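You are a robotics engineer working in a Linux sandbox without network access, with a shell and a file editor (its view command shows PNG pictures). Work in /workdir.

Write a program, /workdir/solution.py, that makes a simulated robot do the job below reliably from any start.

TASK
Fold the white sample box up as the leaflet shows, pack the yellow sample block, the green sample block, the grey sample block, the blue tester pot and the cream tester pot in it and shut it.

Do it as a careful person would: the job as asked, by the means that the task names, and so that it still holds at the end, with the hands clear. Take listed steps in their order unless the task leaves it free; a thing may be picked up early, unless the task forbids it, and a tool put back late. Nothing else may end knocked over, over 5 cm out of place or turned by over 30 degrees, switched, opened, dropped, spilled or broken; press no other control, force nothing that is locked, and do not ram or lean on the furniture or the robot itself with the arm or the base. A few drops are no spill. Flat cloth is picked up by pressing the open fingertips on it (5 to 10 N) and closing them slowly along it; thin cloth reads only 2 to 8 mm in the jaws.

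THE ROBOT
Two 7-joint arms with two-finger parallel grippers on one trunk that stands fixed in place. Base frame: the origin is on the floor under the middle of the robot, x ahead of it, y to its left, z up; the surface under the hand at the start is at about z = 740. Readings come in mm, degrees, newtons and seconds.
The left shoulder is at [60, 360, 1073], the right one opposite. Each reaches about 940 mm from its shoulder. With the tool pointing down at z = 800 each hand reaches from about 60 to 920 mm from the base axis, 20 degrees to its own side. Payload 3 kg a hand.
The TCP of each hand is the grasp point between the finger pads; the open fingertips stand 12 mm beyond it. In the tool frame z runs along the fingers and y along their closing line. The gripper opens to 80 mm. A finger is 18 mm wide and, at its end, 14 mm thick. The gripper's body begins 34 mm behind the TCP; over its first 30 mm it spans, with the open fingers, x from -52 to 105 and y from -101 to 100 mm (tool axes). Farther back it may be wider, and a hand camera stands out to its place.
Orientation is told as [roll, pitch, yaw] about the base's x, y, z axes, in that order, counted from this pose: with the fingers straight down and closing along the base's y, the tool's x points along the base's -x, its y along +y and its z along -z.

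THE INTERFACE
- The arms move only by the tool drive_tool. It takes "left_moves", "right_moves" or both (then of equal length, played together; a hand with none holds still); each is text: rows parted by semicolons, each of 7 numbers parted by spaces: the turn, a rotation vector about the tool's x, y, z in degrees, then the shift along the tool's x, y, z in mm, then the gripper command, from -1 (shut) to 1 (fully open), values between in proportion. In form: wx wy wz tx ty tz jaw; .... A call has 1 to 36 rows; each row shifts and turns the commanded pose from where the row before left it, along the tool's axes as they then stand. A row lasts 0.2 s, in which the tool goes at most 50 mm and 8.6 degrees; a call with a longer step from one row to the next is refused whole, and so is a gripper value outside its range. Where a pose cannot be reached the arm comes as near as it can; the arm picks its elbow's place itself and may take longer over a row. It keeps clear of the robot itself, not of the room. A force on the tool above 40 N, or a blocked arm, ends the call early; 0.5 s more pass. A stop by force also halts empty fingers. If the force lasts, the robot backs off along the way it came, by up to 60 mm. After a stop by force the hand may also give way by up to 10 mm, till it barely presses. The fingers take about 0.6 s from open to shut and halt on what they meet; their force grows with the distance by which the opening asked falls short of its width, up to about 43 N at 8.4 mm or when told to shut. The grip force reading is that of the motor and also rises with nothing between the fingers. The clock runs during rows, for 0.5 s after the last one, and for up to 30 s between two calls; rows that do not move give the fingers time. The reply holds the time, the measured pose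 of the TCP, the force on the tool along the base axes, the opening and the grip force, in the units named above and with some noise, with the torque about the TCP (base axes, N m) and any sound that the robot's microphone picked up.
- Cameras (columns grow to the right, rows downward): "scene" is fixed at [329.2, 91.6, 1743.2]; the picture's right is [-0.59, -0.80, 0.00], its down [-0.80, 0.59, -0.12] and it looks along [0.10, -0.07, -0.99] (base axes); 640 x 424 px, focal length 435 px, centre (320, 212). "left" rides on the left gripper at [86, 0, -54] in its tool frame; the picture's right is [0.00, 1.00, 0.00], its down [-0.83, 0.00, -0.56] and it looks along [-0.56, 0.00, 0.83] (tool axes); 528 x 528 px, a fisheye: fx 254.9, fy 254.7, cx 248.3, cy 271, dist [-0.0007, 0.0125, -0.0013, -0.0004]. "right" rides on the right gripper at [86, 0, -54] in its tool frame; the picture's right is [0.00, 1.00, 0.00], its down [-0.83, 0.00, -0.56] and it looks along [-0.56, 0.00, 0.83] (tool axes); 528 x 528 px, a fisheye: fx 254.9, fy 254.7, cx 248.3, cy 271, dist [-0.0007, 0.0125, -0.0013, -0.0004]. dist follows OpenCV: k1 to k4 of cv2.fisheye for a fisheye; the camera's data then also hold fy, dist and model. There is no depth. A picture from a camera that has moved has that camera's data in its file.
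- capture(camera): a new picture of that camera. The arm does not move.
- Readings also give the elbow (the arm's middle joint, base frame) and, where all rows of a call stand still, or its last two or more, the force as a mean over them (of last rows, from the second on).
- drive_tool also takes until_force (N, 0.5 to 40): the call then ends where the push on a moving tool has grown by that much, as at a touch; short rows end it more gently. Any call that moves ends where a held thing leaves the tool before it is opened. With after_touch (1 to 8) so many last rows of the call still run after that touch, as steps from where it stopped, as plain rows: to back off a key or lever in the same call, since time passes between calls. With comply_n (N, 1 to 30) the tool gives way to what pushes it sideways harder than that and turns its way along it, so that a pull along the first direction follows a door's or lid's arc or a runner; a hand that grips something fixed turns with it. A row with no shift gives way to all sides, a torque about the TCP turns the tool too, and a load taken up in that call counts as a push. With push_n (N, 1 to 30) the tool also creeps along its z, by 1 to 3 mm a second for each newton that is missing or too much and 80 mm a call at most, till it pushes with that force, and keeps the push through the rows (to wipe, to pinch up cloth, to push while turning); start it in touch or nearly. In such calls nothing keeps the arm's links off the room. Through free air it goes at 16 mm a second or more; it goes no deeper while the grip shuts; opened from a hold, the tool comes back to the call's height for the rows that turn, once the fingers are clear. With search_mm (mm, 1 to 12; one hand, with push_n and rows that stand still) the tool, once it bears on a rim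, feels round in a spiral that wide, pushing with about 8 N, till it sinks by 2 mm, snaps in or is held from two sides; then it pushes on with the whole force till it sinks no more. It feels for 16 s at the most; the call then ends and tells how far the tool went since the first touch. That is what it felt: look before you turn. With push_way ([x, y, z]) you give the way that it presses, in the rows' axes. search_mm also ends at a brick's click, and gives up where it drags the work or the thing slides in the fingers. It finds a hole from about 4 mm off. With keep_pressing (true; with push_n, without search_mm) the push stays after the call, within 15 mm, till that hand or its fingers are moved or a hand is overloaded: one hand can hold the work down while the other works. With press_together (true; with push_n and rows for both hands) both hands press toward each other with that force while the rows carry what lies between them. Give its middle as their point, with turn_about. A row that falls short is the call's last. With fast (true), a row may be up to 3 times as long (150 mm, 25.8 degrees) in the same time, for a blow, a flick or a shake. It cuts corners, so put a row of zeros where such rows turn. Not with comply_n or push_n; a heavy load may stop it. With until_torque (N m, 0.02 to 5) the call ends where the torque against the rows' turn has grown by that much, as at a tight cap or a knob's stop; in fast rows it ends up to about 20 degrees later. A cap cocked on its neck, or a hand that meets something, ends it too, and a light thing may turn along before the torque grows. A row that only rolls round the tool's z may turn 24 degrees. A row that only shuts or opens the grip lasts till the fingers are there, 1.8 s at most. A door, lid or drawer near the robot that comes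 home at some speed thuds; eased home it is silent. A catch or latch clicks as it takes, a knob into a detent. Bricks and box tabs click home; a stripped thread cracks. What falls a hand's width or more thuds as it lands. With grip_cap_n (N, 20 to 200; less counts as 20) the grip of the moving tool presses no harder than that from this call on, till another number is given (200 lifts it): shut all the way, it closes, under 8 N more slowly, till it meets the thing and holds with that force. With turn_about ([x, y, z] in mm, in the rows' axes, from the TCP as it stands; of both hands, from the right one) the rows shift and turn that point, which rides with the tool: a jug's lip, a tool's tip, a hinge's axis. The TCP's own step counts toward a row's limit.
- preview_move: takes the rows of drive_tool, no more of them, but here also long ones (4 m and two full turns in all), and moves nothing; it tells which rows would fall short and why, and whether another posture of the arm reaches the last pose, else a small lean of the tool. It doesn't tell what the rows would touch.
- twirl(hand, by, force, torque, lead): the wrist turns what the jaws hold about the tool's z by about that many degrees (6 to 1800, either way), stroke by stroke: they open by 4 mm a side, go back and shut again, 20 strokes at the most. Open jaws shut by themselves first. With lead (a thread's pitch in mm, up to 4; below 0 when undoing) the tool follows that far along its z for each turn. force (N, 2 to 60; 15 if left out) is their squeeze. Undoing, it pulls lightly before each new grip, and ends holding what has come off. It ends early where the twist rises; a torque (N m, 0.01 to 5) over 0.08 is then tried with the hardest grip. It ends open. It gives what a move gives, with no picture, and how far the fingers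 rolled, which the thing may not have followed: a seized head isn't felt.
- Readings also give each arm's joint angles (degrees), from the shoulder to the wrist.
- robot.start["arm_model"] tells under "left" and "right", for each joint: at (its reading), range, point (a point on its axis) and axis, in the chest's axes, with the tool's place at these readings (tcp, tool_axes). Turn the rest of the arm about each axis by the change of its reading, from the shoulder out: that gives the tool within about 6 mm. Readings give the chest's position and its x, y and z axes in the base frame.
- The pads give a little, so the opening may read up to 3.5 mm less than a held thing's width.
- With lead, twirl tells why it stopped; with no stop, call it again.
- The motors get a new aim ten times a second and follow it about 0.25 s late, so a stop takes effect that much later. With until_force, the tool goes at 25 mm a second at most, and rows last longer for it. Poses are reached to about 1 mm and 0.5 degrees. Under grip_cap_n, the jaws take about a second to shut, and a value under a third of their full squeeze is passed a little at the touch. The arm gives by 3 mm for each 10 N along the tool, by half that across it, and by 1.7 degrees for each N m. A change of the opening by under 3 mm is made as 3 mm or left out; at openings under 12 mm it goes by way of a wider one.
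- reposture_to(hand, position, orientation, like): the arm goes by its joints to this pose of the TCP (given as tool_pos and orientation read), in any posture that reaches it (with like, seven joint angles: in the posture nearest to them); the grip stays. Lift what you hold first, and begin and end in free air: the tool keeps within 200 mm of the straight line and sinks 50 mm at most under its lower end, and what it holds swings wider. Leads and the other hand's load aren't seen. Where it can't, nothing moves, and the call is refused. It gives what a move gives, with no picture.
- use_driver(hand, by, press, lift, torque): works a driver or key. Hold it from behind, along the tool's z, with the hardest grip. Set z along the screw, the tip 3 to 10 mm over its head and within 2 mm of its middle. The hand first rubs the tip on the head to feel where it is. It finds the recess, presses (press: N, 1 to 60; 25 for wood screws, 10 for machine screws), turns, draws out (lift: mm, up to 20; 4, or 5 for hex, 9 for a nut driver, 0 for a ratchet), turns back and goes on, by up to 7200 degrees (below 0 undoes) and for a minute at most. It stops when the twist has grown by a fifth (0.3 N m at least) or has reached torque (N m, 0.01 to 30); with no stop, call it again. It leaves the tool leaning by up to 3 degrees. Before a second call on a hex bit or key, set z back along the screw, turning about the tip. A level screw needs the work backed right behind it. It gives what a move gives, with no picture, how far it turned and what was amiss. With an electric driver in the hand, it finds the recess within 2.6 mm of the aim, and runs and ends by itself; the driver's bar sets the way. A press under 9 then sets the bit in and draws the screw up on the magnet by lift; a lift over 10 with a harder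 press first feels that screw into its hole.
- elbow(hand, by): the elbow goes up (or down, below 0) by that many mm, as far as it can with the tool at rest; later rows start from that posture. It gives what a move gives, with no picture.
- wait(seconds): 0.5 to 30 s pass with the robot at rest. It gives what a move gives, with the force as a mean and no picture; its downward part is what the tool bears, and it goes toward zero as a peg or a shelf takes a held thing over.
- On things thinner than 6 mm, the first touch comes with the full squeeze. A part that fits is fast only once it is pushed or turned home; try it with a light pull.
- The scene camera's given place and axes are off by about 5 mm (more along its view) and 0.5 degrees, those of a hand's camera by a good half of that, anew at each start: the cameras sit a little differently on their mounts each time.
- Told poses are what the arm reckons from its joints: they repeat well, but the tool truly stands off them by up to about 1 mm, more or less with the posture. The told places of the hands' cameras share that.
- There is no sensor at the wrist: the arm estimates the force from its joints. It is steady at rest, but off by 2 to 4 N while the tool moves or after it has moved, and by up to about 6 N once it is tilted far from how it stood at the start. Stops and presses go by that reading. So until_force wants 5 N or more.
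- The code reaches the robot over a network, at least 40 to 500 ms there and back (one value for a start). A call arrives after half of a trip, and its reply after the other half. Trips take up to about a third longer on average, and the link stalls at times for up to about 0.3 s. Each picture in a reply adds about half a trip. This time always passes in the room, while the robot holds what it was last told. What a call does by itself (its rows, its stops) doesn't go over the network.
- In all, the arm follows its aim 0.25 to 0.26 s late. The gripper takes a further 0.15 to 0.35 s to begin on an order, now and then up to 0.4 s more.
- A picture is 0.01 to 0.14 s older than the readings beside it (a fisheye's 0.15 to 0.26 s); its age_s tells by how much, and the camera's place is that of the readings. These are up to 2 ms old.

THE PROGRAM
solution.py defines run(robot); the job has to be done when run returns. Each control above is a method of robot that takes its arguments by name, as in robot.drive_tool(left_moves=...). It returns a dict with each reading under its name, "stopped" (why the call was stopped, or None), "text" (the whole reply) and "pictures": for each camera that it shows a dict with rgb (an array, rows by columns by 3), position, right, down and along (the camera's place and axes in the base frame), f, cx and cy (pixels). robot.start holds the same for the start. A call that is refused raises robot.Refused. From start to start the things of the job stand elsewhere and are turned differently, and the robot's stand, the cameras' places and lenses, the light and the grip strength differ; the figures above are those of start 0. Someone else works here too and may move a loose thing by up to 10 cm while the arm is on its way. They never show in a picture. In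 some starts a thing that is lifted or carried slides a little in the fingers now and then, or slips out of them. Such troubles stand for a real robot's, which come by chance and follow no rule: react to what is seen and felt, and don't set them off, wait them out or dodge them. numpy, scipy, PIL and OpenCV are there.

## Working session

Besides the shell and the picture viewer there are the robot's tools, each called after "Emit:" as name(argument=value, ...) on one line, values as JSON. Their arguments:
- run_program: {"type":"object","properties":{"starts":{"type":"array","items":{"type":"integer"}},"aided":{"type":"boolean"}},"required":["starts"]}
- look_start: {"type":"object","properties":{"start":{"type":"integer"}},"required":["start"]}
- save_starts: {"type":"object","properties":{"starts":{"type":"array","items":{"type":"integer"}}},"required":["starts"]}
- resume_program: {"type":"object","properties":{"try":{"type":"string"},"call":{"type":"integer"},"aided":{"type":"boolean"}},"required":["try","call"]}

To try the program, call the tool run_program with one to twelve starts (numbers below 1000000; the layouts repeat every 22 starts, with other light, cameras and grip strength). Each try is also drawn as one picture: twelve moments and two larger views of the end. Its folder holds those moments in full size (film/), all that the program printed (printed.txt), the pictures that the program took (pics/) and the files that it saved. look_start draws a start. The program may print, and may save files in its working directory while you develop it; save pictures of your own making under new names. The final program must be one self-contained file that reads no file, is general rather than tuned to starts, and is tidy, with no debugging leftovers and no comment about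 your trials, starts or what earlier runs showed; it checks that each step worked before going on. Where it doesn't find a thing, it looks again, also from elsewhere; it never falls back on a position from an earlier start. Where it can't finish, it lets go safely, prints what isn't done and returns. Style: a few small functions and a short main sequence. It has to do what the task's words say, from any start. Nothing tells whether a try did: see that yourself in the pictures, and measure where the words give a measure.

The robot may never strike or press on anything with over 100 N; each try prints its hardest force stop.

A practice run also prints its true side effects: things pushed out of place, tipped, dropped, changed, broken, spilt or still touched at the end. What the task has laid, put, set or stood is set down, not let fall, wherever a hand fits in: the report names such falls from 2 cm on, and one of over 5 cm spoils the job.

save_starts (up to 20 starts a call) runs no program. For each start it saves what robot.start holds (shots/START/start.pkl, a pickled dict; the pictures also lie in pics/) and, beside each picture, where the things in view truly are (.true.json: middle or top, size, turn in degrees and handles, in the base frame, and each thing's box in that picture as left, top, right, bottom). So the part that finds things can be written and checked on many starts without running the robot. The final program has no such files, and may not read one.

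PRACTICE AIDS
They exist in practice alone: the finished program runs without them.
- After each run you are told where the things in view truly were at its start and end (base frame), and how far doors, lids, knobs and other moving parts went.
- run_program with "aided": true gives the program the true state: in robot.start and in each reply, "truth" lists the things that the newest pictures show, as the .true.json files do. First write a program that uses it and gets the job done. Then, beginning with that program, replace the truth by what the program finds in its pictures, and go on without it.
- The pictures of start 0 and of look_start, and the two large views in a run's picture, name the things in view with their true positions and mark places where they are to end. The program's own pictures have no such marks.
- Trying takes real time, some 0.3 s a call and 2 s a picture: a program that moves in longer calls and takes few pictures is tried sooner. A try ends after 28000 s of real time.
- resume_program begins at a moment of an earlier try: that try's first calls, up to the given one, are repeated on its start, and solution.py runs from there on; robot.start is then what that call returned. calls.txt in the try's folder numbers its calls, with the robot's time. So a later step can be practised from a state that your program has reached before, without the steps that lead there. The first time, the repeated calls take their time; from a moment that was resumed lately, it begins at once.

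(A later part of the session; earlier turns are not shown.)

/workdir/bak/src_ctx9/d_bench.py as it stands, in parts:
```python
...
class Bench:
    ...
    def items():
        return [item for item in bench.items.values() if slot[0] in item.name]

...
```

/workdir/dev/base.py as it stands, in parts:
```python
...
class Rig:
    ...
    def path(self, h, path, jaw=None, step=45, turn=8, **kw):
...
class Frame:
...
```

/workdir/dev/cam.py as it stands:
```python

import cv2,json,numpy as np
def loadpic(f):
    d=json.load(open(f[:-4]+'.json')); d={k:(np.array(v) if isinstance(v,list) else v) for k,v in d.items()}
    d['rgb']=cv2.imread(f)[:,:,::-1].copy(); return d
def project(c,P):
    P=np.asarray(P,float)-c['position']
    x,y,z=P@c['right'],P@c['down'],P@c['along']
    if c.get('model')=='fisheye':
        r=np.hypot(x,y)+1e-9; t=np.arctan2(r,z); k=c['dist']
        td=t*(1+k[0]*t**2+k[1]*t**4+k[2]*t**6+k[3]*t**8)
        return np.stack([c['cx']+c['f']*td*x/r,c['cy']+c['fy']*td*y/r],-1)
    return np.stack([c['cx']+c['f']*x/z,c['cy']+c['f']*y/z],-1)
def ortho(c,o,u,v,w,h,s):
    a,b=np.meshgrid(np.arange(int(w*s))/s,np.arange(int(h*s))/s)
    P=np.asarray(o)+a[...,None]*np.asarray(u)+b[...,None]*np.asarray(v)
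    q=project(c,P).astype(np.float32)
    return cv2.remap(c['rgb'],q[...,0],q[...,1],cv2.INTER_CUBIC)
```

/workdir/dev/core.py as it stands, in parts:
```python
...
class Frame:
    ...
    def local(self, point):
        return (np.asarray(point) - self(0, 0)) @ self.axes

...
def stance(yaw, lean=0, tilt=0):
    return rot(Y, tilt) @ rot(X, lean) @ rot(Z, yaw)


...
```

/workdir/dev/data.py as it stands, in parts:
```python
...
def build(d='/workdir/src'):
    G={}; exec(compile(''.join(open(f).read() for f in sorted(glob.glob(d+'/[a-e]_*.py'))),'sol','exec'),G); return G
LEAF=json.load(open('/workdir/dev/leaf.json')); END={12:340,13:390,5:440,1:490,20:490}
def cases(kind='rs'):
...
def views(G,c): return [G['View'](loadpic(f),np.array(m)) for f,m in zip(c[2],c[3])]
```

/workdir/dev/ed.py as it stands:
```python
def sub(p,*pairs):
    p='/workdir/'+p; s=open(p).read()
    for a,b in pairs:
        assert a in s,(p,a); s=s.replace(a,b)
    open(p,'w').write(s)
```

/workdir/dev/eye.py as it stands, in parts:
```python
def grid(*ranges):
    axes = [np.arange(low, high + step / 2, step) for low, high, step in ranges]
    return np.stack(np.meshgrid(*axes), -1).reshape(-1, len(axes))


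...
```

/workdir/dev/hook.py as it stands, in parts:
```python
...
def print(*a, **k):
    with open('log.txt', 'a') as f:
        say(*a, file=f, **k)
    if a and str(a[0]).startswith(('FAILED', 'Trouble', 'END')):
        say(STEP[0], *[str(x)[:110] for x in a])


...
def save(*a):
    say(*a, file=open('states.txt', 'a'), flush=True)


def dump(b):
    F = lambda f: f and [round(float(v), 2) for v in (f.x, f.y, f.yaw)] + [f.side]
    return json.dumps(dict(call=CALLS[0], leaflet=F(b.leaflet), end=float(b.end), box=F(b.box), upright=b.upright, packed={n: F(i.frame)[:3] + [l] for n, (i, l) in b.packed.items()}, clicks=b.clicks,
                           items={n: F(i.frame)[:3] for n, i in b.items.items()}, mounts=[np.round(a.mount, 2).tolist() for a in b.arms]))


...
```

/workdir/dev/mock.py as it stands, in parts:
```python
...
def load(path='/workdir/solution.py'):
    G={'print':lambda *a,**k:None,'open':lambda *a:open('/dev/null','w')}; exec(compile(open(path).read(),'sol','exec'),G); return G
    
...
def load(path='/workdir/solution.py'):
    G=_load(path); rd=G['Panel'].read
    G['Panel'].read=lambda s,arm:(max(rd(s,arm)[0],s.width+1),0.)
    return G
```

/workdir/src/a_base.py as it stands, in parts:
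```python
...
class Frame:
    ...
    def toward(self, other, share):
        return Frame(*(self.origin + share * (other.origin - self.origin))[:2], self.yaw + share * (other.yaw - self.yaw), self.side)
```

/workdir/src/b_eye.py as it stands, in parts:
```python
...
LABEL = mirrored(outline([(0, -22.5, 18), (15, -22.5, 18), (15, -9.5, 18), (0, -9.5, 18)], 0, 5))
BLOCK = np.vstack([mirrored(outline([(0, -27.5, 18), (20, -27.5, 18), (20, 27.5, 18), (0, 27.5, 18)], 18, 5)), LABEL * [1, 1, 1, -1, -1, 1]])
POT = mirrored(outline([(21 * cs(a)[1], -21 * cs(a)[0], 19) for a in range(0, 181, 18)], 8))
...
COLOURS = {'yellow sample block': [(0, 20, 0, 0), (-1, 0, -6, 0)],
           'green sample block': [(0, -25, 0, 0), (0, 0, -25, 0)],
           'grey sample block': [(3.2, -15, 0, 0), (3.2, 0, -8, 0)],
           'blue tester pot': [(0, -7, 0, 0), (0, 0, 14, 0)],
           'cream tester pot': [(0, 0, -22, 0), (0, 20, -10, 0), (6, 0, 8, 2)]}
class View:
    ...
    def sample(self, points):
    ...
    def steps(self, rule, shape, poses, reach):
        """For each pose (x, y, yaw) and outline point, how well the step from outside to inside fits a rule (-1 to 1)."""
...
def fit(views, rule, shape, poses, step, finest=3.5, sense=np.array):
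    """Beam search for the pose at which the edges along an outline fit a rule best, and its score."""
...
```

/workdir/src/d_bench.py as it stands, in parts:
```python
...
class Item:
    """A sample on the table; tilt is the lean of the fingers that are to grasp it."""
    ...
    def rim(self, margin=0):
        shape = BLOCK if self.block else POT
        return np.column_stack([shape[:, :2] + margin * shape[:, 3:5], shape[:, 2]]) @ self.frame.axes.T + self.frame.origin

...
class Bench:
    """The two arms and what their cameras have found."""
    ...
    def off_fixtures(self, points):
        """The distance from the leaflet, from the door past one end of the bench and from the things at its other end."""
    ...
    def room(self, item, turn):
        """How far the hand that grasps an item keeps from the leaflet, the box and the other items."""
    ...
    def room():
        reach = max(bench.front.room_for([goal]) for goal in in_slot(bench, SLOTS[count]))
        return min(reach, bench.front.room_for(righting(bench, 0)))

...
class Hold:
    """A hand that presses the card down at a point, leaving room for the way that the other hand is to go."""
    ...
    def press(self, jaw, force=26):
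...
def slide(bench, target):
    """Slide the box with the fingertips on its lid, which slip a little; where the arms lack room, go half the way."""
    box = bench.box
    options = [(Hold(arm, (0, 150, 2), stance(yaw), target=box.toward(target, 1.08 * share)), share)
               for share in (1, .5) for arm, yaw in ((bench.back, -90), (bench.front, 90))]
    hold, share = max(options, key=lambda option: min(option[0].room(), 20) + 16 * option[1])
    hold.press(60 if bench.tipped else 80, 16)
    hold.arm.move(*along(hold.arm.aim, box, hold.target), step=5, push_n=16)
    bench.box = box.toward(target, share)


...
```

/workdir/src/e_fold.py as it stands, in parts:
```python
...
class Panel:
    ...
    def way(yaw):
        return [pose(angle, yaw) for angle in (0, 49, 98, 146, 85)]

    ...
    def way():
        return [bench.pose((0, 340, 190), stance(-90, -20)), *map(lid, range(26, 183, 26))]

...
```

```bash
cd /workdir && cat src/c_arm.py
```

```text
# ---------------------------------------------------------------- the arms

CLEAR, FAIR = 210, 18
SHOULDER = np.array([60, -360, 1073.0])
LIMITS = np.array([[-164, -99, -164, 6, -164, -33, -190], [164, 99, 164, 174, 164, 179, 109]])
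JOINTS = [(Z, SHOULDER), (Y, 0 * Z), (Z, 0 * Z), (Y, (82.5, 0, 316)), (Z, (-82.5, 0, 384)), (Y, 0 * Z), (Z, (-88, 0, 207))]
LINKS = [(3, (0, -55, 0), (0, 55, 0), 72), (4, (0, 0, -310), (0, 0, -200), 58), (4, (0, 45, -190), (0, 95, 0), 46),
         (5, (0, 0, 0), (-88, 0, 0), 50), (5, (-88, 0, -35), (-88, 0, 75), 46), (2, (0, 0, 110), (8, 0, 250), 58)]
RADII = np.repeat([link[3] for link in LINKS], 5)
HAND = np.vstack([grid((-22, 22, 44), (-102, 102, 34), (-100, -34, 66)), grid((-52, 105, 157), (-20, 20, 40), (-84, -36, 48)),
                  grid((-9, 9, 18), (-54, 54, 108), (TIP, TIP, 1)), grid((0, 0, 1), (-90, 90, 180), (-170, -130, 40))])


def postures(p, R):
    """Joint angles with which the right arm reaches a pose, found by sweeping its last joint and thinned out evenly."""
    q7, branch = grid((-209, 119, .4), (-1, 1, 2)).T
    R6 = R @ rot(Z, -q7)
    d = p - R6 @ [-88, 0, 207] - SHOULDER
    upper, lower = np.hypot(82.5, 316), np.hypot(82.5, 384)
    dx, _, dz = np.einsum('ni,nij->jn', d, R6)
    with np.errstate(invalid='ignore'):
        bend = np.arccos(((d * d).sum(1) - upper ** 2 - lower ** 2) / (2 * upper * lower))
        q4 = np.degrees(bend + np.arctan(82.5 / 316) + np.arctan(82.5 / 384))
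        c, s = cs(q4)
        a, b = 82.5 * c - 316 * s - 82.5, 82.5 * s + 316 * c + 384
        q6 = wrap(-np.degrees(np.arctan2(dx, dz) + branch * np.arccos(b / np.hypot(dx, dz))) - 90) + 90
    q4, q6, q7, a, b, d, R6 = (v[np.isfinite(q6)] for v in (q4, q6, q7, a, b, d, R6))
    if not len(q6):
        return np.zeros((0, 7))
    R5 = R6 @ rot(Y, -q6)
    x, y, _ = np.einsum('ni,nij->jn', (d - b[:, None] * R5[:, :, 2]) / a[:, None], R5)
    q5 = np.degrees(np.arctan2(-y, x))
    shoulder = Rotation.from_matrix(R5 @ rot(Z, -q5) @ rot(Y, -q4)).as_euler('ZYZ', degrees=True)
    q = np.column_stack([shoulder, q4, q5, q6, q7])
    q = q[np.unique(np.cumsum(np.abs(np.diff(q, axis=0, prepend=0)).max(1)) // 4, return_index=True)[1]]
    return np.vstack([q, np.hstack([wrap(q[:, :3] * [1, -1, 1] + [180, 0, 180]), q[:, 3:]])])


def chain(q):
    """For rows of joint angles, the poses of the right arm's links; the last is that of the tool."""
    poses = [(0 * q[:, :3], np.eye(3))]
    for (axis, offset), angles in zip(JOINTS, q.T):
        p, R = poses[-1]
        poses.append((p + R @ offset, R @ rot(axis, angles)))
    return poses[1:]


def driven(q, start, end):
    """Rows of joint angles after the tool is driven from pose to pose, with the least motion of the joints."""
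    for p, R in subdivided([start, end, end], 20, 8.4):
        links = chain(q)
        tcp, turn = links[-1]
        axes = np.stack([link[1] @ axis for link, (axis, _) in zip(links, JOINTS)], 1)
        levers = np.stack([tcp - link[0] for link in links], 1)
        rates = np.dstack([np.cross(axes, levers) / 1000, axes])
        error = np.hstack([(p - tcp) / 1000, np.cross(turn, R, axis=-2).sum(2) / 2])
        q = q + np.degrees(rates @ np.linalg.solve(rates.swapaxes(1, 2) @ rates + 1e-6 * np.eye(6), error[..., None]))[..., 0]
    return q


def balls(q):
    """For rows of joint angles, the centres of balls that cover the right arm, and points of its hand."""
    links = chain(q)
    centres = [links[k][0] + links[k][1] @ v for k, a, b, _ in LINKS for v in np.linspace(a, b, 5)]
    return np.stack(centres, 1), links[-1][0][:, None] + HAND @ links[-1][1].swapaxes(1, 2)


def gaps(points, others):
    return cdist(points.reshape(-1, 3), others[0]).reshape(*points.shape[:2], -1)


def from_above(way):
    """A way with the descent to it from a height that is clear of the box, and the rise back to that height."""
    entry, leaving = (backed(pose, TABLE + CLEAR - pose[0][2]) for pose in (way[0], way[-1]))
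    return [entry, *way, leaving]


class Arm:
    def __init__(self, bench, name):
        self.bench, self.robot, self.name = bench, bench.robot, name
        self.side = 1 if name == 'left' else -1
        self.mirror = np.diag([1.0, -self.side, 1.0])
        self.mount = np.zeros(6)
        self.take(self.robot.start)
        self.aim, self.jaw = self.pose, self.width

    @property
    def other(self):
        return self.bench.arms[self.side > 0]

    def take(self, reply):
        keys = 'tool_pos', 'orientation', 'gripper_width', 'joint angles'
        position, turn, self.width, self.joints = (np.array(reply[f'{self.name}_{key}'], float) for key in keys)
        self.pose = position, Rotation.from_euler('xyz', turn, degrees=True).as_matrix() @ DOWN
        self.bench.clicks += reply['text'].count('click')
        return reply

    def settle(self, seconds=.5):
        self.take(self.robot.wait(seconds=seconds))

    def look(self):
        self.settle()
        return View(self.robot.capture(camera=self.name)['pictures'][self.name], self.mount)

    def row(self, start, end):
        turn = Rotation.from_matrix(start[1].T @ end[1]).as_rotvec(degrees=True)
        return ' '.join('%.3f' % v for v in (*turn, *(end[0] - start[0]) @ start[1], min(1, self.jaw / 40 - 1)))

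    def move(self, *poses, jaw=None, step=45, **options):
        """Drive through the poses; tells whether until_force ended the move."""
        self.jaw = self.jaw if jaw is None else jaw
        while poses:
            fine = subdivided([self.aim, *poses], step + 1e-6, 8.4)
            rows = ';'.join(map(self.row, [self.aim, *fine], fine[:36]))
            reply = self.take(self.robot.drive_tool(**{self.name + '_moves': rows}, **options))
            self.aim, poses = fine[:36][-1], fine[36:]
            if reply['stopped'] or 'out of reach' in reply['text']:
                self.aim = self.pose
                if 'left the tool' in reply['text']:
                    poses = fine[int(re.search(r'in row (\d+)', reply['text'])[1]) - 1:]
                elif reply['stopped'] and 'until_force' in options and 'its limit' not in reply['text']:
                    return True
                else:
                    raise Trouble(f'the {self.name} arm was held up')
        return False

    def grip(self, jaw, **options):
        self.move(*[self.aim] * 3, jaw=jaw, **options)

    def has_card(self):
        return 1.5 < self.width < 6

    def pinch(self):
        self.grip(0, grip_cap_n=20)
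        if not self.has_card():
            raise Trouble('the card is not between the fingers')

    def touch(self, pose, force=6):
        return self.move(pose, step=2, until_force=force)

    def press(self, force, jaw=None):
        self.move(*[self.aim] * 5, jaw=jaw, push_n=force, keep_pressing=True)

    def rise(self, height):
        """Draw the fingers back to a height over the table; after a jolt, go on slowly."""
        self.settle()
        self.aim = self.pose
        goal = backed(self.aim, max(0, TABLE + height - self.aim[0][2]))
        try:
            self.move(goal, step=25)
        except Trouble:
            self.move(goal, step=4)
        self.aim = self.pose

    def room(self, q, beside, floor=0):
        """For rows of joint angles, the room (mm) to the surroundings, the other arm, the joints' ends and a floor."""
        links, hand = (points @ self.mirror for points in balls(q))
        others, other_hand = (points @ self.other.mirror for points in balls(beside[None]))
        resting = other_hand[..., 2].min() > TABLE + 300
        return np.min([(np.minimum(self.bench.off_fixtures(links), (gaps(links, others) - RADII).min(2) - 5) - RADII).min(1),
                       3 * (gaps(hand, others) - RADII).min((1, 2)), 3 * (gaps(links, other_hand).min(2) - RADII).min(1),
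                       3 * np.minimum(q - LIMITS[0], LIMITS[1] - q).min(1), 3 * (q[:, 3] - 30), 3 * (125 - np.abs(q[:, 4])),
                       8 + np.abs(q[:, 5]), hand[..., 2].min(1) - floor, gaps(hand, other_hand).min((1, 2)) - (45 if resting else -99)], axis=0)

    def plan(self, *poses, travel=False, beside=None, then=()):
        """The best joint angles at the first pose for driving on through the others, and the room that they leave.

        The other arm stands as it does, or with the joint angles beside; then is a way that it is to go afterwards.
        """
        beside, poses = self.other.joints if beside is None else beside, [poses[0], *subdivided(poses, 60, 25)]
        own = [(self.mirror @ p, self.mirror @ R @ self.mirror) for p, R in poses]
        start = q = lowest = postures(*own[0])
        if not len(q):
            return None, -np.inf
        room = np.full(len(q), np.inf)
        for last, pose in zip([own[0], *own], own):
            q, before = driven(q, last, pose), q
            lowest = q if pose[0][2] < TABLE + 70 else lowest
            room = np.min([room, self.room(q, beside), 120 - (np.abs(q - before) * [2, 2, 2, 2, 2, 1, 1]).max(1)], axis=0)
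            if room.max() < -50:
                return None, -np.inf
            start, q, lowest, room = (rows[room > min(-5, room.max() - 15)] for rows in (start, q, lowest, room))
        floor = min(self.pose[0][2], poses[0][0][2]) - 65
        for share in (.2, .4, .6, .8) if travel else ():
            slack = max(10, 15 - self.room(self.joints[None], beside)[0] * share)
            room = np.minimum(room, self.room(start + share * (self.joints - start), beside, floor) + slack)
        elbow = balls(start)[0][:, 2]
        if not self.bench.leaflet or min(self.side, self.bench.leaflet.yaw) > 0:
            awkward = 3 * np.abs(start[:, 0]) + 30 * np.maximum(0, -start[:, 1])
        else:
            awkward = .3 * np.abs(start[:, 0]) + np.hypot(elbow[:, 1] + 500, np.minimum(0, elbow[:, 2] - 1250))

        def cost(k):
            return awkward[k] + 20 * np.maximum(0, 30 - room[k])

        best, *rest = np.argsort(cost(slice(None)))[:120:6]
        for k in [best, *rest] if then else ():
            if cost(k) <= cost(best):
                room[k] = min(room[k], self.other.plan(*from_above(then), travel=True, beside=lowest[k])[1])
                best = min(best, k, key=cost)
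        return start[best], min(room[best], *(self.bench.off_fixtures(p + HAND @ R.T).min() for p, R in poses))

    def room_for(self, way, then=()):
        """The room that the arm has to come down and go a way, while the other arm goes the way then."""
        alone = min(arm.plan(*from_above(poses), travel=True)[1] for arm, poses in ((self, way), (self.other, then)) if poses)
        return self.plan(*from_above(way), travel=True, then=then)[1] if then and alone > 0 else alone

    def go(self, pose, *later, least=0, then=()):
        """Travel by the joints to a pose in free air, in a posture that suits the later poses."""
        for out in (0, 30, 60, 90):
            entry = pose[0] + out * X
            joints, room = self.plan((entry, pose[1]), pose, *later, travel=True, then=then)
            if room < least - 2 * self.bench.attempt:
                raise Trouble(f'the {self.name} arm has no room')
            if joints[3] < 160:
                break
        turn = Rotation.from_matrix(pose[1] @ DOWN).as_euler('xyz', degrees=True)
        reply = self.take(self.robot.reposture_to(hand=self.name, position=entry.tolist(), orientation=turn.tolist(), like=joints.tolist()))
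        self.aim = self.pose
        if reply['stopped'] or np.linalg.norm(self.pose[0] - entry) > 10:
            raise Trouble(f'the {self.name} arm was held up')
        if out:
            self.move(pose)

    def approach(self, jaw, *way, then=()):
        """Get ready over the first pose of a way."""
        self.go(*from_above(way), then=then)
        self.move(backed(way[0], 95), jaw=jaw)

    def let_go(self):
        """Set down whatever is still in the fingers and lift the hand off the work."""
        if self.jaw == 0 and self.width > 30:
            self.touch(above(self.aim, TABLE + TIP + 4 - self.aim[0][2]), 8)
        if self.jaw == 0 and self.width > 1.5:
            self.grip(self.width + 10)
        if self.pose[0][2] < TABLE + 100:
            self.rise(130)

    def rest(self):
        """Go home; when a step is begun again, also ease out of an awkward posture there."""
        pose = self.bench.home + (300 * Y * self.side if self.bench.leaflet else 40 * X + 240 * Y * self.side), DOWN
        if np.linalg.norm(self.pose[0] - pose[0]) > 10:
            self.let_go()
            self.rise(CLEAR if self.bench.leaflet else 390)
            self.go(pose, least=-40)
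        elif self.bench.attempt:
            with suppress(Trouble, self.robot.Refused):
                self.go(pose)
```

```bash
cd /workdir && sed -n 1279p solution.py; grep -n "" runs/097_start1101/replies.txt | awk -F: '{split($2,a," "); if (a[1]>=1163 && a[1]<=1190) print}' | cut -d: -f2- | cut -c1-230; ls runs/097_start1101/pics | awk -F_ '$1>=1160 && $1<=1192' | tr '\n' ' '
```

```text
    back.move(*map(lid, [*range(134, 159, 4), 159]), step=15)
1163 go:434 F(-0.2 -148.7 198.9) w29.7 f[1 0 1] 
1164 approach:444 F(0.3 -122.5 150.9) w69.6 f[2 0 0] 
1165 settle:315 F(0.3 -122.7 151.0) w69.6 f[2 0 0] 
1167 settle:315 F(0.3 -122.7 151.0) w69.6 f[2 0 0] 
1169 shut:1273 F(0.4 -72.0 62.8) w69.6 f[2 0 1] 
1170 shut:1273 F(0.7 -72.9 54.6) w69.6 f[1 -1 0] stopped in row 7 (left hand): the force on the tool changed by as much as was asked; the commanded pose now lies on the row's line, as far along as the tool got
1171 shut:1273 F(0.7 -71.5 54.2) w70.0 f[-1 -3 11] 
1172 go:434 F(0.7 -71.5 54.3) w70.0 f[-1 -4 9] B(0.1 340.3 190.7) w61.2 f[3 -1 1] 
1173 shut:1275 F(1.1 -71.3 54.4) w70.0 f[0 -2 10] B(0.7 260.1 63.1) w26.2 f[0 3 4] 
1174 shut:1276 F(1.2 -71.7 54.3) w69.6 f[0 -2 10] B(1.1 31.9 116.1) w0.0 f[1 3 0] 
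1175 settle:315 F(1.2 -71.7 54.3) w69.6 f[0 -2 10] B(1.0 32.0 116.3) w0.0 f[1 3 0] 
1176 rise:366 F(1.1 -72.3 54.6) w69.3 f[2 -1 3] B(0.9 32.0 116.3) w0.0 f[0 1 0] 
1177 shut:1278 F(-0.7 -154.8 93.0) w59.5 f[1 0 0] B(1.1 31.8 116.5) w0.0 f[1 -2 0] 
1178 shut:1279 F(-0.7 -154.9 93.1) w59.5 f[0 -1 1] B(6.2 10.7 111.1) w0.0 f[1 1 3] stopped in row 7 (right hand): the force on the tool passed its limit at 41 N (the readings are from after the stop); the commanded pose is now the
1179 settle:315 F(-0.7 -154.9 93.0) w59.5 f[1 -1 1] B(6.1 10.7 110.9) w0.0 f[1 2 2] 
1180 rise:366 F(-0.8 -154.8 93.0) w59.5 f[1 -1 1] B(3.7 44.7 199.1) w0.3 f[1 0 0] 
1181 go:434 F(-0.5 -154.4 92.9) w59.5 f[0 -1 0] 
1182 settle:315 F(-0.7 -154.9 93.1) w59.5 f[0 -1 0] 
1183 rise:366 F(-0.5 -201.9 199.4) w59.5 f[1 0 0] 
1184 go:434 
1185 go:434 
1186 settle:315 
1188 settle:315 
1190 go:434 F(-81.5 -39.3 197.8) w59.5 f[2 -2 0] 
1160_left.json 1160_left.png 1162_right.json 1162_right.png 1177_left.json 1177_left.png 1180_right.json 1180_right.png 1182_left.json 1182_left.png 1184_right.json 1184_right.png 1188_left.json 1188_left.png 1190_right.json 1190_right.png 
```

```bash
cd /workdir && cat pv; python3 - <<'E'
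from PIL import Image
d='runs/097_start1101/pics/'
ims=[Image.open(d+f) for f in ['1160_left.png','1162_right.png','1177_left.png','1180_right.png','1188_left.png','1190_right.png']]
W=Image.new('RGB',(528*3,380*2))
for i,im in enumerate(ims): W.paste(im.crop((0,0,528,380)),(528*(i%3),380*(i//3)))
W.save('/tmp/a.png')
E
```

```text
#!/usr/bin/env python3
"""pv RUN START call1 call2 .. -> /tmp/a.png (top 380 rows of the picture captured at or just before each call)"""
import sys,glob
from PIL import Image
d=glob.glob('/workdir/runs/%03d_start%s'%(int(sys.argv[1]),sys.argv[2]))[0]
caps=[int(l.split()[0]) for l in open(d+'/calls.txt') if 'capture' in l]
pics=[f for f in sorted(glob.glob(d+'/pics/*.png'),key=lambda f:int(f.split('/')[-1].split('_')[0]))][::-1][:len(caps)][::-1]
caps=caps[-len(pics):]
fs=[[f for c,f in zip(caps,pics) if c<=int(n)][-1] for n in sys.argv[3:]]; print(*[f.split('/')[-1] for f in fs])
W=Image.new('RGB',(528*len(fs),380))
for i,f in enumerate(fs): W.paste(Image.open(f).convert('RGB'),(528*i,0))
W.save('/tmp/a.png')
```

View /tmp/a.png

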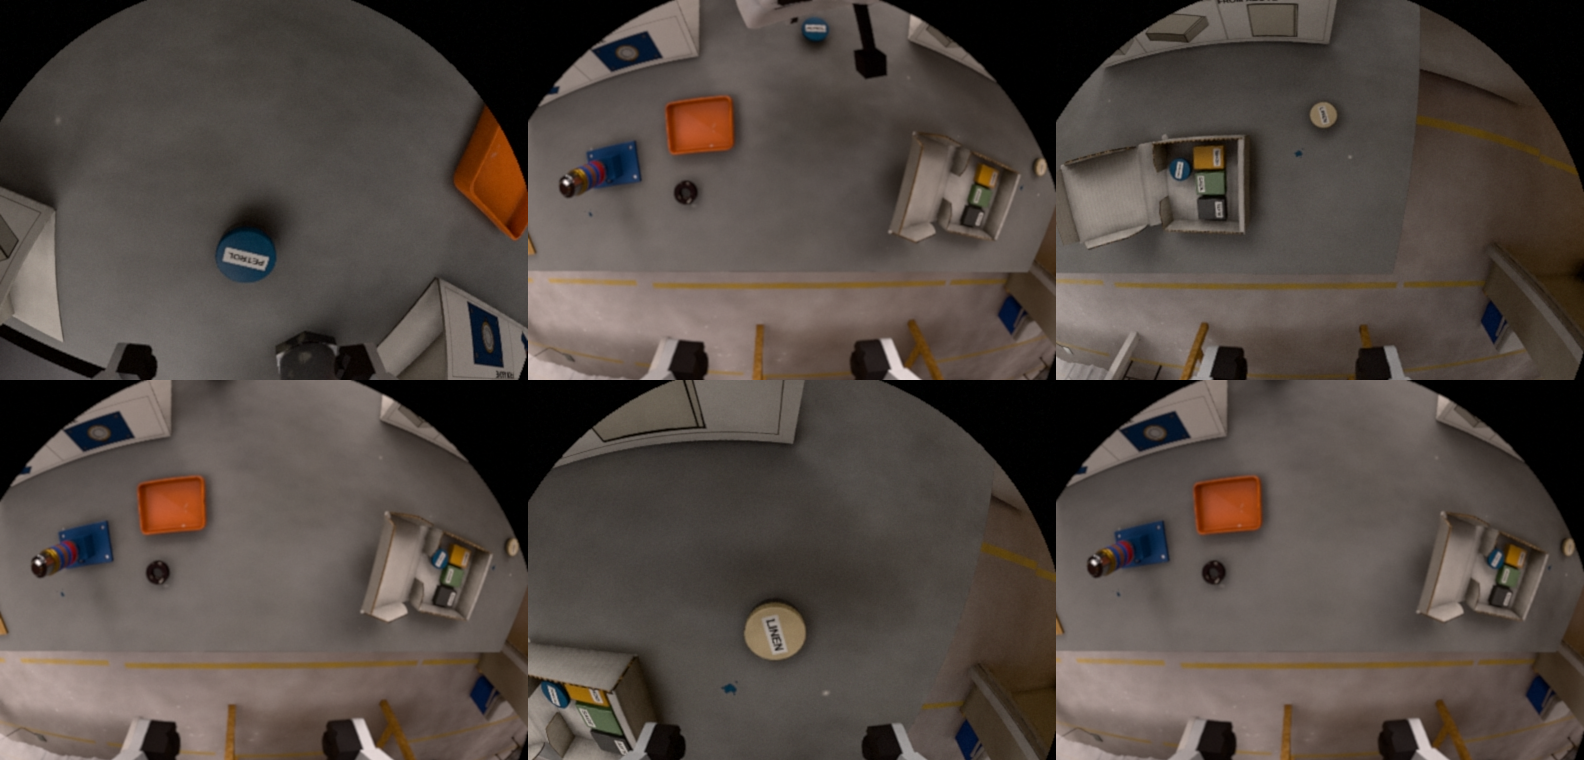

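```bash
cd /workdir && ./pv 97 1101 1166 1168 1187 && python3 - <<'E'
from PIL import Image
im=Image.open('/tmp/a.png'); im.resize((im.width*5//4,im.height*5//4),Image.LANCZOS).save('/tmp/a.png')
E
./pq 97 1101 11 11 | cut -c1-200; awk '$1>=909 && $1<=956' runs/097_start1101/replies.txt | cut -c1-170
```

```text
1230_left.png 1232_right.png 1252_left.png
== 11 fold a wing in t=1607 cpu=264
 868 box [709.3 170.9 -2.1] 120:0.70 (2.3 16.9 -0.1) rlw=8
 took green left 54.2 green(0.3 -0.5 0.4)
 890 box [712.9 171.9 -3.1] 120:0.70 (5.9 17.9 -1.1) rlw=89
 909 box [633.5 167. -3.8] 120:0.33 120:0.34 120:0.63 (0.5 -0.0 0.2) tilt=0
910 go:434 F(-10.1 147.4 197.8) w61.2 f[1 0 1] 
911 approach:444 F(-10.5 147.1 98.1) w70.3 f[1 0 -1] 
912 settle:315 F(-10.4 146.8 97.0) w70.3 f[1 -1 -1] 
914 settle:315 F(-10.4 146.8 97.0) w70.3 f[2 -1 0] 
916 fold_wing:1240 F(-10.7 146.7 11.9) w70.3 f[1 0 0] 
917 fold_wing:1240 F(-10.8 146.5 9.8) w70.3 f[2 0 0] 
918 fold_wing:1240 F(-10.4 147.3 3.5) w70.3 f[1 -1 1] stopped in row 6 (left hand): the force on the tool changed by as much as was asked; the commanded pose now lies on 
919 fold_wing:1240 F(-10.1 147.3 3.1) w70.0 f[-9 -6 27] 
920 settle:315 F(-10.1 147.3 3.1) w70.0 f[-9 -6 28] 
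921 go:434 F(-10.8 146.7 3.1) w70.0 f[-8 -5 27] B(125.7 298.9 198.5) w60.5 f[0 0 2] 
922 approach:444 F(-10.8 146.6 3.1) w70.0 f[-11 -7 29] B(130.9 271.9 97.8) w25.2 f[2 -1 0] 
923 scoop:1023 F(-10.8 146.6 3.1) w70.0 f[-11 -8 28] B(135.5 246.1 62.7) w0.0 f[0 -1 0] 
924 scoop:1024 F(-10.8 146.6 3.1) w70.0 f[-9 -5 28] B(136.0 246.1 63.1) w0.0 f[-1 0 -1] 
925 scoop:1025 F(-10.7 146.7 3.1) w70.0 f[-9 -5 28] B(136.1 246.3 8.6) w0.0 f[1 -2 0] 
926 scoop:1026 F(-10.7 146.7 3.1) w70.0 f[-8 -5 27] B(136.3 246.6 3.9) w0.0 f[-1 1 4] 
927 scoop:1029 F(-10.7 146.7 3.1) w70.0 f[-9 -5 28] B(128.1 247.0 4.1) w0.0 f[9 -3 1] 
928 scoop:1029 F(-10.7 146.9 3.1) w70.0 f[-9 -5 28] B(127.2 247.8 4.1) w0.0 f[12 -2 1] 
929 scoop:1029 F(-10.7 147.1 3.1) w70.0 f[-9 -4 28] B(127.0 248.2 4.1) w0.0 f[12 -2 1] 
930 scoop:1044 F(-10.9 147.4 2.8) w70.0 f[-8 -4 27] B(115.8 248.9 30.7) w0.0 f[10 2 0] 
931 scoop:1045 F(-10.9 147.4 2.8) w70.0 f[-9 -3 28] B(136.5 245.7 34.2) w0.0 f[1 -2 2] 
932 settle:315 F(-10.9 147.4 2.8) w70.0 f[-9 -4 27] B(136.7 246.1 34.3) w0.0 f[1 -2 2] 
933 overbend:1052 F(-10.8 146.6 2.8) w70.0 f[-9 -4 28] B(136.9 246.3 6.0) w0.0 f[1 -1 0] 
934 overbend:1053 F(-10.7 146.7 2.8) w70.0 f[-8 -3 27] B(64.3 245.4 17.7) w0.0 f[0 -1 5] 
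935 settle:315 F(-10.6 146.6 2.8) w70.0 f[-8 -3 27] B(64.3 245.5 17.4) w0.0 f[2 -2 3] 
936 overbend:1055 F(-10.5 146.7 2.8) w70.0 f[-7 -3 26] B(105.4 246.6 55.6) w0.0 f[0 -2 -1] 
937 stands:1061 F(-10.5 146.7 2.8) w70.0 f[-7 -3 26] B(80.1 255.1 56.4) w0.0 f[1 1 0] 
938 stands:1062 F(-10.4 146.7 2.8) w70.0 f[-8 -3 27] B(79.7 255.2 55.9) w44.1 f[2 -1 0] 
939 stands:1063 F(-10.4 146.7 2.8) w70.0 f[-8 -3 28] B(79.8 255.1 25.5) w44.1 f[0 -1 0] 
940 stands:1065 F(-9.8 147.2 3.0) w70.0 f[-5 -2 27] B(77.9 254.2 26.3) w2.4 f[-4 1 3] 
941 stands:1067 F(-9.8 147.2 3.0) w70.0 f[-5 -2 27] B(77.8 254.5 26.1) w26.6 f[3 1 -1] 
942 stands:1068 F(-9.8 147.2 3.0) w70.0 f[-4 -2 26] B(79.3 255.7 55.4) w26.6 f[1 -1 -2] 
943 settle:315 F(-9.8 147.2 3.0) w70.0 f[-5 -2 28] B(79.7 255.1 55.7) w26.6 f[2 0 0] 
944 rise:366 F(-9.7 147.2 3.0) w70.0 f[-4 -2 26] B(79.8 272.0 118.9) w26.6 f[2 0 -2] 
945 settle:315 F(-9.7 147.2 3.0) w70.0 f[-5 -2 28] B(79.8 271.7 118.8) w26.6 f[2 0 -2] 
946 rise:366 F(-9.7 147.2 3.0) w70.0 f[-4 -2 27] B(79.6 293.8 198.2) w26.6 f[1 0 -1] 
947 go:434 F(-9.7 147.2 3.0) w70.0 f[-5 -3 28] 
948 settle:315 F(-9.7 147.2 3.0) w70.0 f[-5 -2 28] 
949 rise:366 F(-10.9 144.3 103.9) w70.3 f[1 0 0] 
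950 settle:315 F(-10.8 144.8 104.1) w70.3 f[1 0 0] 
951 rise:366 F(-10.8 145.0 198.5) w70.3 f[2 -1 0] 
952 go:434 
953 settle:315 
955 settle:315 
```

View /tmp/a.png

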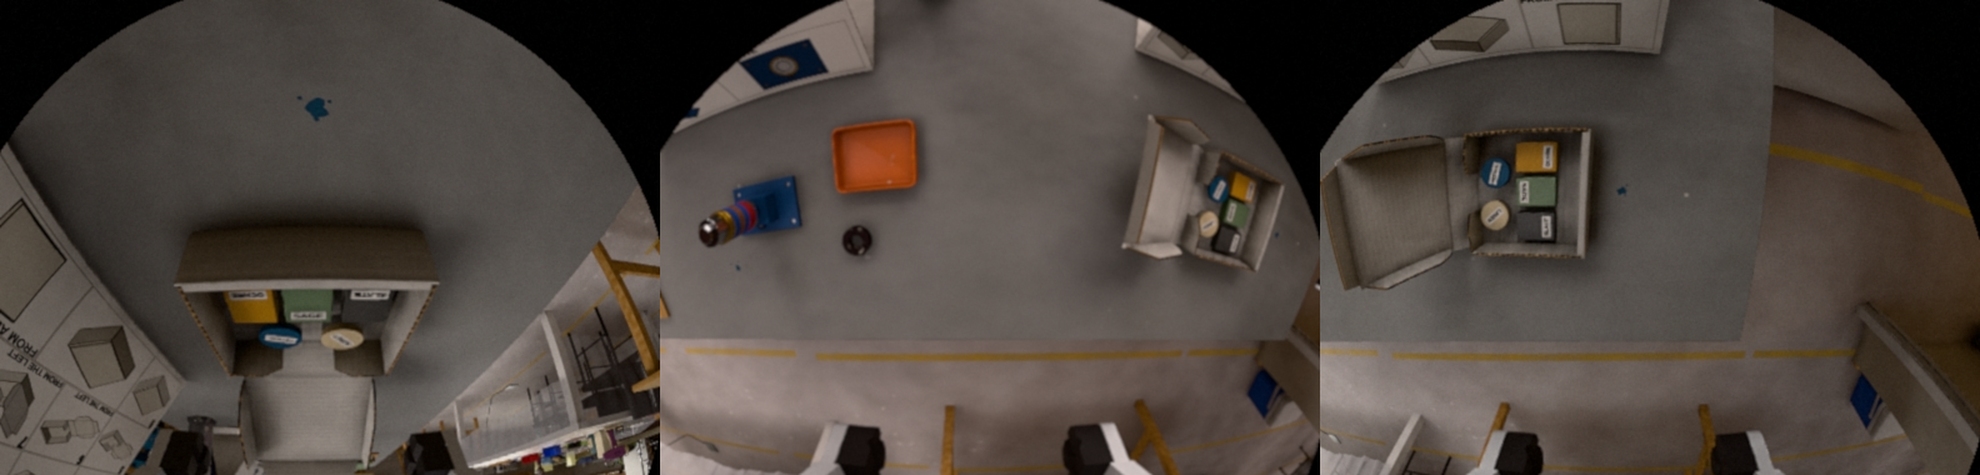

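```bash
cd /workdir && grep -n "lw=" runs/097_start1101/log.txt | cut -c1-200; awk '$1>=891 && $1<=908' runs/097_start1101/replies.txt | cut -c1-150; echo; for d in runs/09[0-7]_start*; do echo -n "$(basename $d) "; grep -o "[lr]lw=[0-9]*" $d/log.txt | tr '\n' ' '; echo; done | cut -c1-150
```

```text
66:    call 868 box [709.3 170.9  -2.1] 4:0.48 4:0.69 104:0.48 104:0.69 8:0.70 120:0.70 (2.3 16.9 -0.1) rlw=8
68:    call 890 box [712.9 171.9  -3.1] 4:0.00 4:0.70 104:0.15 104:0.70 8:0.70 120:0.70 (5.9 17.9 -1.1) rlw=89
71:    call 956 box [634.8 161.5  -4. ] 4:0.12 4:-0.05 104:0.16 104:0.23 8:0.73 120:0.73 (0.8 11.5 0.0) rlw=81 tilt=35
75:    call 992 box [702.6 116.2  -4.5] 8:0.76 120:0.76 (1.6 0.2 0.5) llw=89
101:    call 1189 box [652.5 161.7  -5.4] 4:0.97 4:0.57 104:0.97 104:0.57 8:0.37 120:0.50 8:-0.01 120:0.30 8:0.37 120:0.50 (0.5 -0.3 -0.4) rlw=78 rs=90
131: bw=90 lbe=90 l=42 rbe=90 rlw=76
132:END 1487 rfe=90 rbe=90 rs=90 lfe=90 ls=89 lbe=90 fw=89 iw=89 wt=90 tilt=0 bw=90 lf=47 rlw=76 llw=89 l=42
891 go:434 B(0.6 149.8 198.1) w26.2 f[3 0 -1] 
892 approach:444 B(-0.4 149.5 96.5) w60.5 f[2 -1 0] 
893 settle:315 B(-0.2 150.2 96.8) w60.5 f[2 -1 1] 
895 settle:315 B(-0.2 150.2 96.7) w60.5 f[2 -1 1] 
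897 slide:926 B(-0.8 150.4 9.4) w60.5 f[1 -2 -1] 
898 slide:926 B(-0.5 150.0 4.2) w60.5 f[0 0 0] stopped in row 5 (right hand): the force on the tool changed by as much as was asked; the commanded pos
899 slide:926 B(-0.1 149.8 3.9) w59.8 f[-5 4 17] 
900 slide:927 B(-108.1 159.5 3.9) w59.5 f[10 -4 14] 
901 settle:315 B(-2.9 150.0 3.9) w59.5 f[10 -4 14] 
902 rise:366 B(-7.8 151.9 108.4) w60.5 f[2 -1 1] 
903 settle:315 B(-7.6 151.9 108.3) w60.5 f[1 -1 1] 
904 rise:366 B(-8.2 152.1 197.8) w60.5 f[0 -3 -1] 
905 go:434 
906 settle:315 
908 settle:315 

090_start21 
091_start10 rlw=89 llw=89 rlw=89 llw=89 
091_start18 rlw=88 llw=88 rlw=88 llw=88 
091_start20 llw=88 rlw=88 llw=88 rlw=88 
091_start3 rlw=89 llw=88 rlw=89 llw=88 
091_start8 rlw=88 llw=89 rlw=88 llw=89 
091_start9 llw=88 rlw=88 llw=88 rlw=88 
092_start1002 llw=2 llw=88 rlw=89 llw=88 rlw=89 
092_start1003 llw=88 rlw=15 rlw=89 llw=88 rlw=89 
092_start1005 rlw=88 llw=89 rlw=88 llw=89 
092_start1007 rlw=89 llw=88 rlw=89 llw=88 
092_start1009 llw=89 rlw=88 llw=89 rlw=88 
092_start1012 llw=88 rlw=89 llw=88 rlw=89 
092_start1013 rlw=88 llw=88 rlw=88 llw=88 
092_start1017 llw=88 rlw=89 llw=88 rlw=89 
093_start0 
094_start0 
095_start1014 rlw=88 llw=89 rlw=88 llw=89 
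095_start1016 llw=89 rlw=88 llw=89 rlw=88 
095_start1018 rlw=88 llw=87 rlw=88 llw=87 
095_start1019 rlw=89 llw=88 rlw=89 llw=88 
095_start1024 
095_start1032 llw=7 llw=7 
095_start1035 rlw=88 llw=88 rlw=88 llw=88 
095_start1039 llw=4 llw=88 llw=88 
096_start1024 llw=88 rlw=88 llw=88 rlw=88 
096_start1032 llw=88 rlw=88 llw=88 rlw=88 
096_start1039 llw=8 llw=89 rlw=88 llw=89 rlw=88 
096_start1046 llw=88 rlw=16 rlw=28 rlw=88 llw=88 rlw=88 
096_start1047 llw=88 rlw=88 llw=88 rlw=88 
096_start1054 llw=88 rlw=89 llw=88 rlw=89 
096_start1057 rlw=88 llw=89 rlw=88 llw=89 
096_start1061 llw=88 rlw=88 llw=88 rlw=88 
097_start1068 llw=88 llw=86 rlw=89 llw=88 llw=88 rlw=89 
097_start1069 llw=88 rlw=88 llw=88 rlw=88 
097_start1076 
097_start1079 
097_start1083 llw=88 rlw=88 llw=88 rlw=88 
097_start1090 llw=88 rlw=89 llw=88 rlw=89 
097_start1101 rlw=8 rlw=89 rlw=81 llw=89 rlw=78 rlw=76 rlw=76 llw=89 
097_start1105 llw=88 rlw=89 llw=88 rlw=89 grep: runs/093_start0/log.txt: No such file or directory
grep: runs/094_start0/log.txt: No such file or directory
```

```bash
cd /workdir && python3 - <<'E'
import sys; sys.path[:0]=['dev']
from ed import sub
sub('src/d_bench.py',('''    """Slide the box with the fingertips on its lid, which slip a little; where the arms lack room, go half the way."""
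    box = bench.box
    options = [(Hold(arm, (0, 150, 2), stance(yaw), target=box.toward(target, 1.08 * share)), share)
''','''    """Slide the box with the fingertips on its lid, leaving them room to slip between the wings; go half the way where the arms lack room."""
    box = bench.box
    x = np.clip(-box.local(target.origin)[0] / 5, -20, 20) * bench.tipped
    options = [(Hold(arm, (x, 150, 2), stance(yaw), target=box.toward(target, 1.08 * share)), share)
'''),('hold.press(60 if bench.tipped else 80, 16)','hold.press(50 if bench.tipped else 80, 16)'))
E
cat > dev/evc.py <<'E'
"""median steps on the true outline of an item: evc.py NAMEPREFIX"""
import sys; sys.path[:0]=['/workdir/dev']
from data import *
import warnings,pickle; warnings.simplefilter('ignore')
G=build(); globals().update({k:v for k,v in G.items() if k[:2]!='__'}); out=[]
n=[k for k in COLOURS if k.startswith(sys.argv[1])][0]
for c in cases('rs'):
    T=truth.load(c[1]); V=views(G,c)
    if n not in T: continue
    t=np.array([*T[n]['centre'][:2],740]); near=[v for v in V if np.linalg.norm(v.place[:2]-t[:2])<330 and np.isfinite(v.sample(Item(n,*t[:2],0).rim(15))).all() and t[0]>v.place[0]-125]
    for v in near[:2]:
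        p,s=fit([v],[(3,8,-15,0)],POT,(t+grid((-14,14,7),(-14,14,7),(0,0,1)))*[1,1,0],6,3)
        st=[np.arctanh(v.steps([tuple(np.eye(4)[k])],POT,p[None],3))[0] for k in range(3)]
        out.append((c[0],np.array(st),np.exp(v.sample(np.array([[p[0],p[1]+14,759]]))[0,0])-45))
pickle.dump(out,open('/tmp/cream.pkl','wb'))
M=np.array([np.nanmedian(o[1],1) for o in out]); print(len(out),np.percentile(M,[1,5,50,95,99],axis=0).round(3))
for k in np.argsort(-M[:,2])[:10]: print(out[k][0],M[k].round(3),np.nanstd(out[k][1],1).round(3),int(out[k][2]))
E
python3 dev/evc.py cream
```

```text
164 [[ 0.112  0.01  -0.171]
 [ 0.211  0.024 -0.119]
 [ 0.468  0.048 -0.096]
 [ 0.601  0.063 -0.061]
 [ 0.671  0.072 -0.045]]
s3343 [ 0.579  0.036 -0.043] [0.19  0.008 0.02 ] 133
r1016 [ 0.669  0.026 -0.044] [0.139 0.021 0.041] 95
s7 [ 0.586  0.035 -0.045] [0.101 0.009 0.016] 117
r1079 [ 0.616  0.018 -0.048] [0.093 0.015 0.023] 89
s3114 [ 0.489  0.023 -0.053] [0.207 0.014 0.038] 133
s3092 [ 0.5    0.038 -0.055] [0.157 0.008 0.029] 167
s3 [ 0.495  0.04  -0.059] [0.204 0.014 0.04 ] 134
r3 [ 0.467  0.039 -0.061] [0.156 0.012 0.024] 136
s33 [ 0.438  0.034 -0.061] [0.216 0.018 0.035] 142
s3318 [ 0.582  0.    -0.062] [0.105 0.015 0.016] 91
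```

```bash
cd /workdir && cat > dev/evf.py <<'E'
"""true and false scores of an item under rules: evf.py NAME KIND 'rule' 'rule'..."""
import sys; sys.path[:0]=['/workdir/dev']
from data import *
import warnings,pickle; warnings.simplefilter('ignore')
G=build(); globals().update({k:v for k,v in G.items() if k[:2]!='__'})
n=[k for k in COLOURS if k.startswith(sys.argv[1])][0]; rules=[eval(r) for r in sys.argv[3:]] or [COLOURS[n]]; R=[[] for r in rules]
block='block' in n; shape=LABEL if 'grey' in n else BLOCK if block else POT
C=cases(sys.argv[2][:2]); C=C[::int(sys.argv[2][2:] or 1)]
for c in C:
    T=truth.load(c[1]); V=views(G,c)
    if n not in T: continue
    b=Bench.__new__(Bench); b.leaflet=Frame(*LEAF[str(c[1])][:3]); b.end=END.get(c[1],445)
    spots = grid((-602, 602, 7), (-400, 110, 7), (0, 0, 1)) @ b.leaflet.axes.T + b.leaflet.origin
    spots = spots[(b.off_fixtures(spots) > 15) & (np.abs(spots[:, 1] * np.sign(b.leaflet.yaw) + 445 - b.end) < 445)]
    t=np.array([*T[n]['centre'][:2],740]); d=np.linalg.norm(spots-t,axis=1)
    near=[v for v in V if np.linalg.norm(v.place[:2]-t[:2])<330 and np.isfinite(v.sample(Item(n,*t[:2],0).rim(15))).all() and t[0]>v.place[0]-125]
    P=lambda sp:np.array([(x, y, yaw) for x, y, _ in sp for yaw in range(0, 360 if block else 1, 20)])
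    for rule,r in zip(rules,R):
        s=max([fit([v],rule,shape,P(spots[d<20]),6,3)[1] for v in near] or [np.nan]) if (d<20).any() else np.nan
        p,f=max([fit([v],rule,shape,P(spots[d>50]),6,3) for v in V],key=lambda x:x[1])
        who=min((np.linalg.norm(np.array(o['centre'][:2])-p[:2]),k) for k,o in T.items() if 'centre' in o)
        r.append((s,f,c[0],who[1][:6] if who[0]<25 else str(p[:2].round())))
for rule,r in zip(rules,R):
    print(rule,'\n  true',*['%s:%.2f'%(x[2],x[0]) for x in sorted([x for x in r if x[0]==x[0]])[:6]],'\n  false',*['%s:%.2f %s'%(x[2],x[1],x[3]) for x in sorted(r,key=lambda x:-x[1])[:6]])
E
head -c 300 dev/leaf.json; echo; (time python3 dev/evf.py cream rs '[(0, 0, -22, 0), (0, 20, -10, 0), (6, 0, 8, 2)]' '[(0,15,-25,0),(6,0,8,2)]') 2>&1 | grep -v '^$\|user\|sys' &
cd /workdir; python3 dev/evf.py cream rs '[(0,10,-25,0),(0,40,-15,0),(6,0,8,2)]' '[(0,10,-25,0),(0,40,-15,0),(3,0,5,2)]'; wait; python3 -c "
import pickle,numpy as np
for o in pickle.load(open('/tmp/cream.pkl','rb')):
    if o[0] in('s3350',): print(o[0],o[1].round(2),o[2])"
```

```text
{"0": [715, 31, -94.0], "1": [452, 125, 85.0], "2": [701, -27, -87.0], "3": [812, -42, -86], "4": [688, -40, -91.0], "5": [502, 42, 98.0], "6": [849, 88, -82], "7": [709, 98, -92], "8": [816, 57, -90.0], "9": [703, 57, -85.0], "10": [708, -81, -93], "11": [754, 43, -89.0], "12": [447, -2, 98.0], "13
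[(0, 0, -22, 0), (0, 20, -10, 0), (6, 0, 8, 2)] 
  true s3350:0.03 r1016:0.43 s3318:0.46 r1079:0.61 s3180:0.70 s3:0.73 
  false r1076:0.88 yellow s3100:0.82 yellow s3325:0.77 yellow s7:0.68 yellow s10:0.67 yellow s3107:0.66 yellow
[(0, 15, -25, 0), (6, 0, 8, 2)] 
  true r1016:0.52 s3350:0.72 r1079:0.79 s3318:0.85 s3107:0.86 s3180:0.87 
  false r1076:0.92 yellow s3325:0.87 yellow s3100:0.87 yellow s3137:0.84 green  r1032:0.77 green  s26:0.75 yellow
real	1m39.943s
[(0, 10, -25, 0), (0, 40, -15, 0), (6, 0, 8, 2)] 
  true s3350:0.01 r1016:0.48 s3318:0.58 r1079:0.75 s3180:0.83 s3107:0.84 
  false r1076:0.91 yellow s3100:0.86 yellow s3325:0.85 yellow s3107:0.72 yellow s26:0.72 yellow r1019:0.72 yellow
[(0, 10, -25, 0), (0, 40, -15, 0), (3, 0, 5, 2)] 
  true s3350:0.01 r1016:0.48 s3318:0.58 r1079:0.75 s3180:0.82 s3107:0.85 
  false r1076:0.93 yellow s3100:0.89 yellow s3325:0.89 yellow s3332:0.86 yellow s3107:0.86 yellow s10:0.85 yellow
s3350 [[ 0.25  0.21  0.21  0.21  0.2   0.19  0.19  0.21  0.22  0.23  0.37  0.55
   0.69  0.85  0.93  0.83  0.63  0.41  0.3   0.26]
 [-0.04 -0.04 -0.04 -0.04 -0.04 -0.04 -0.03 -0.05 -0.05 -0.04 -0.04 -0.06
  -0.07 -0.07 -0.08 -0.07 -0.06 -0.05 -0.05 -0.05]
 [-0.07 -0.07 -0.07 -0.06 -0.07 -0.06 -0.07 -0.06 -0.06 -0.06 -0.06 -0.04
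  -0.06 -0.04 -0.03 -0.05 -0.07 -0.08 -0.08 -0.07]] 241.52080887853492
```

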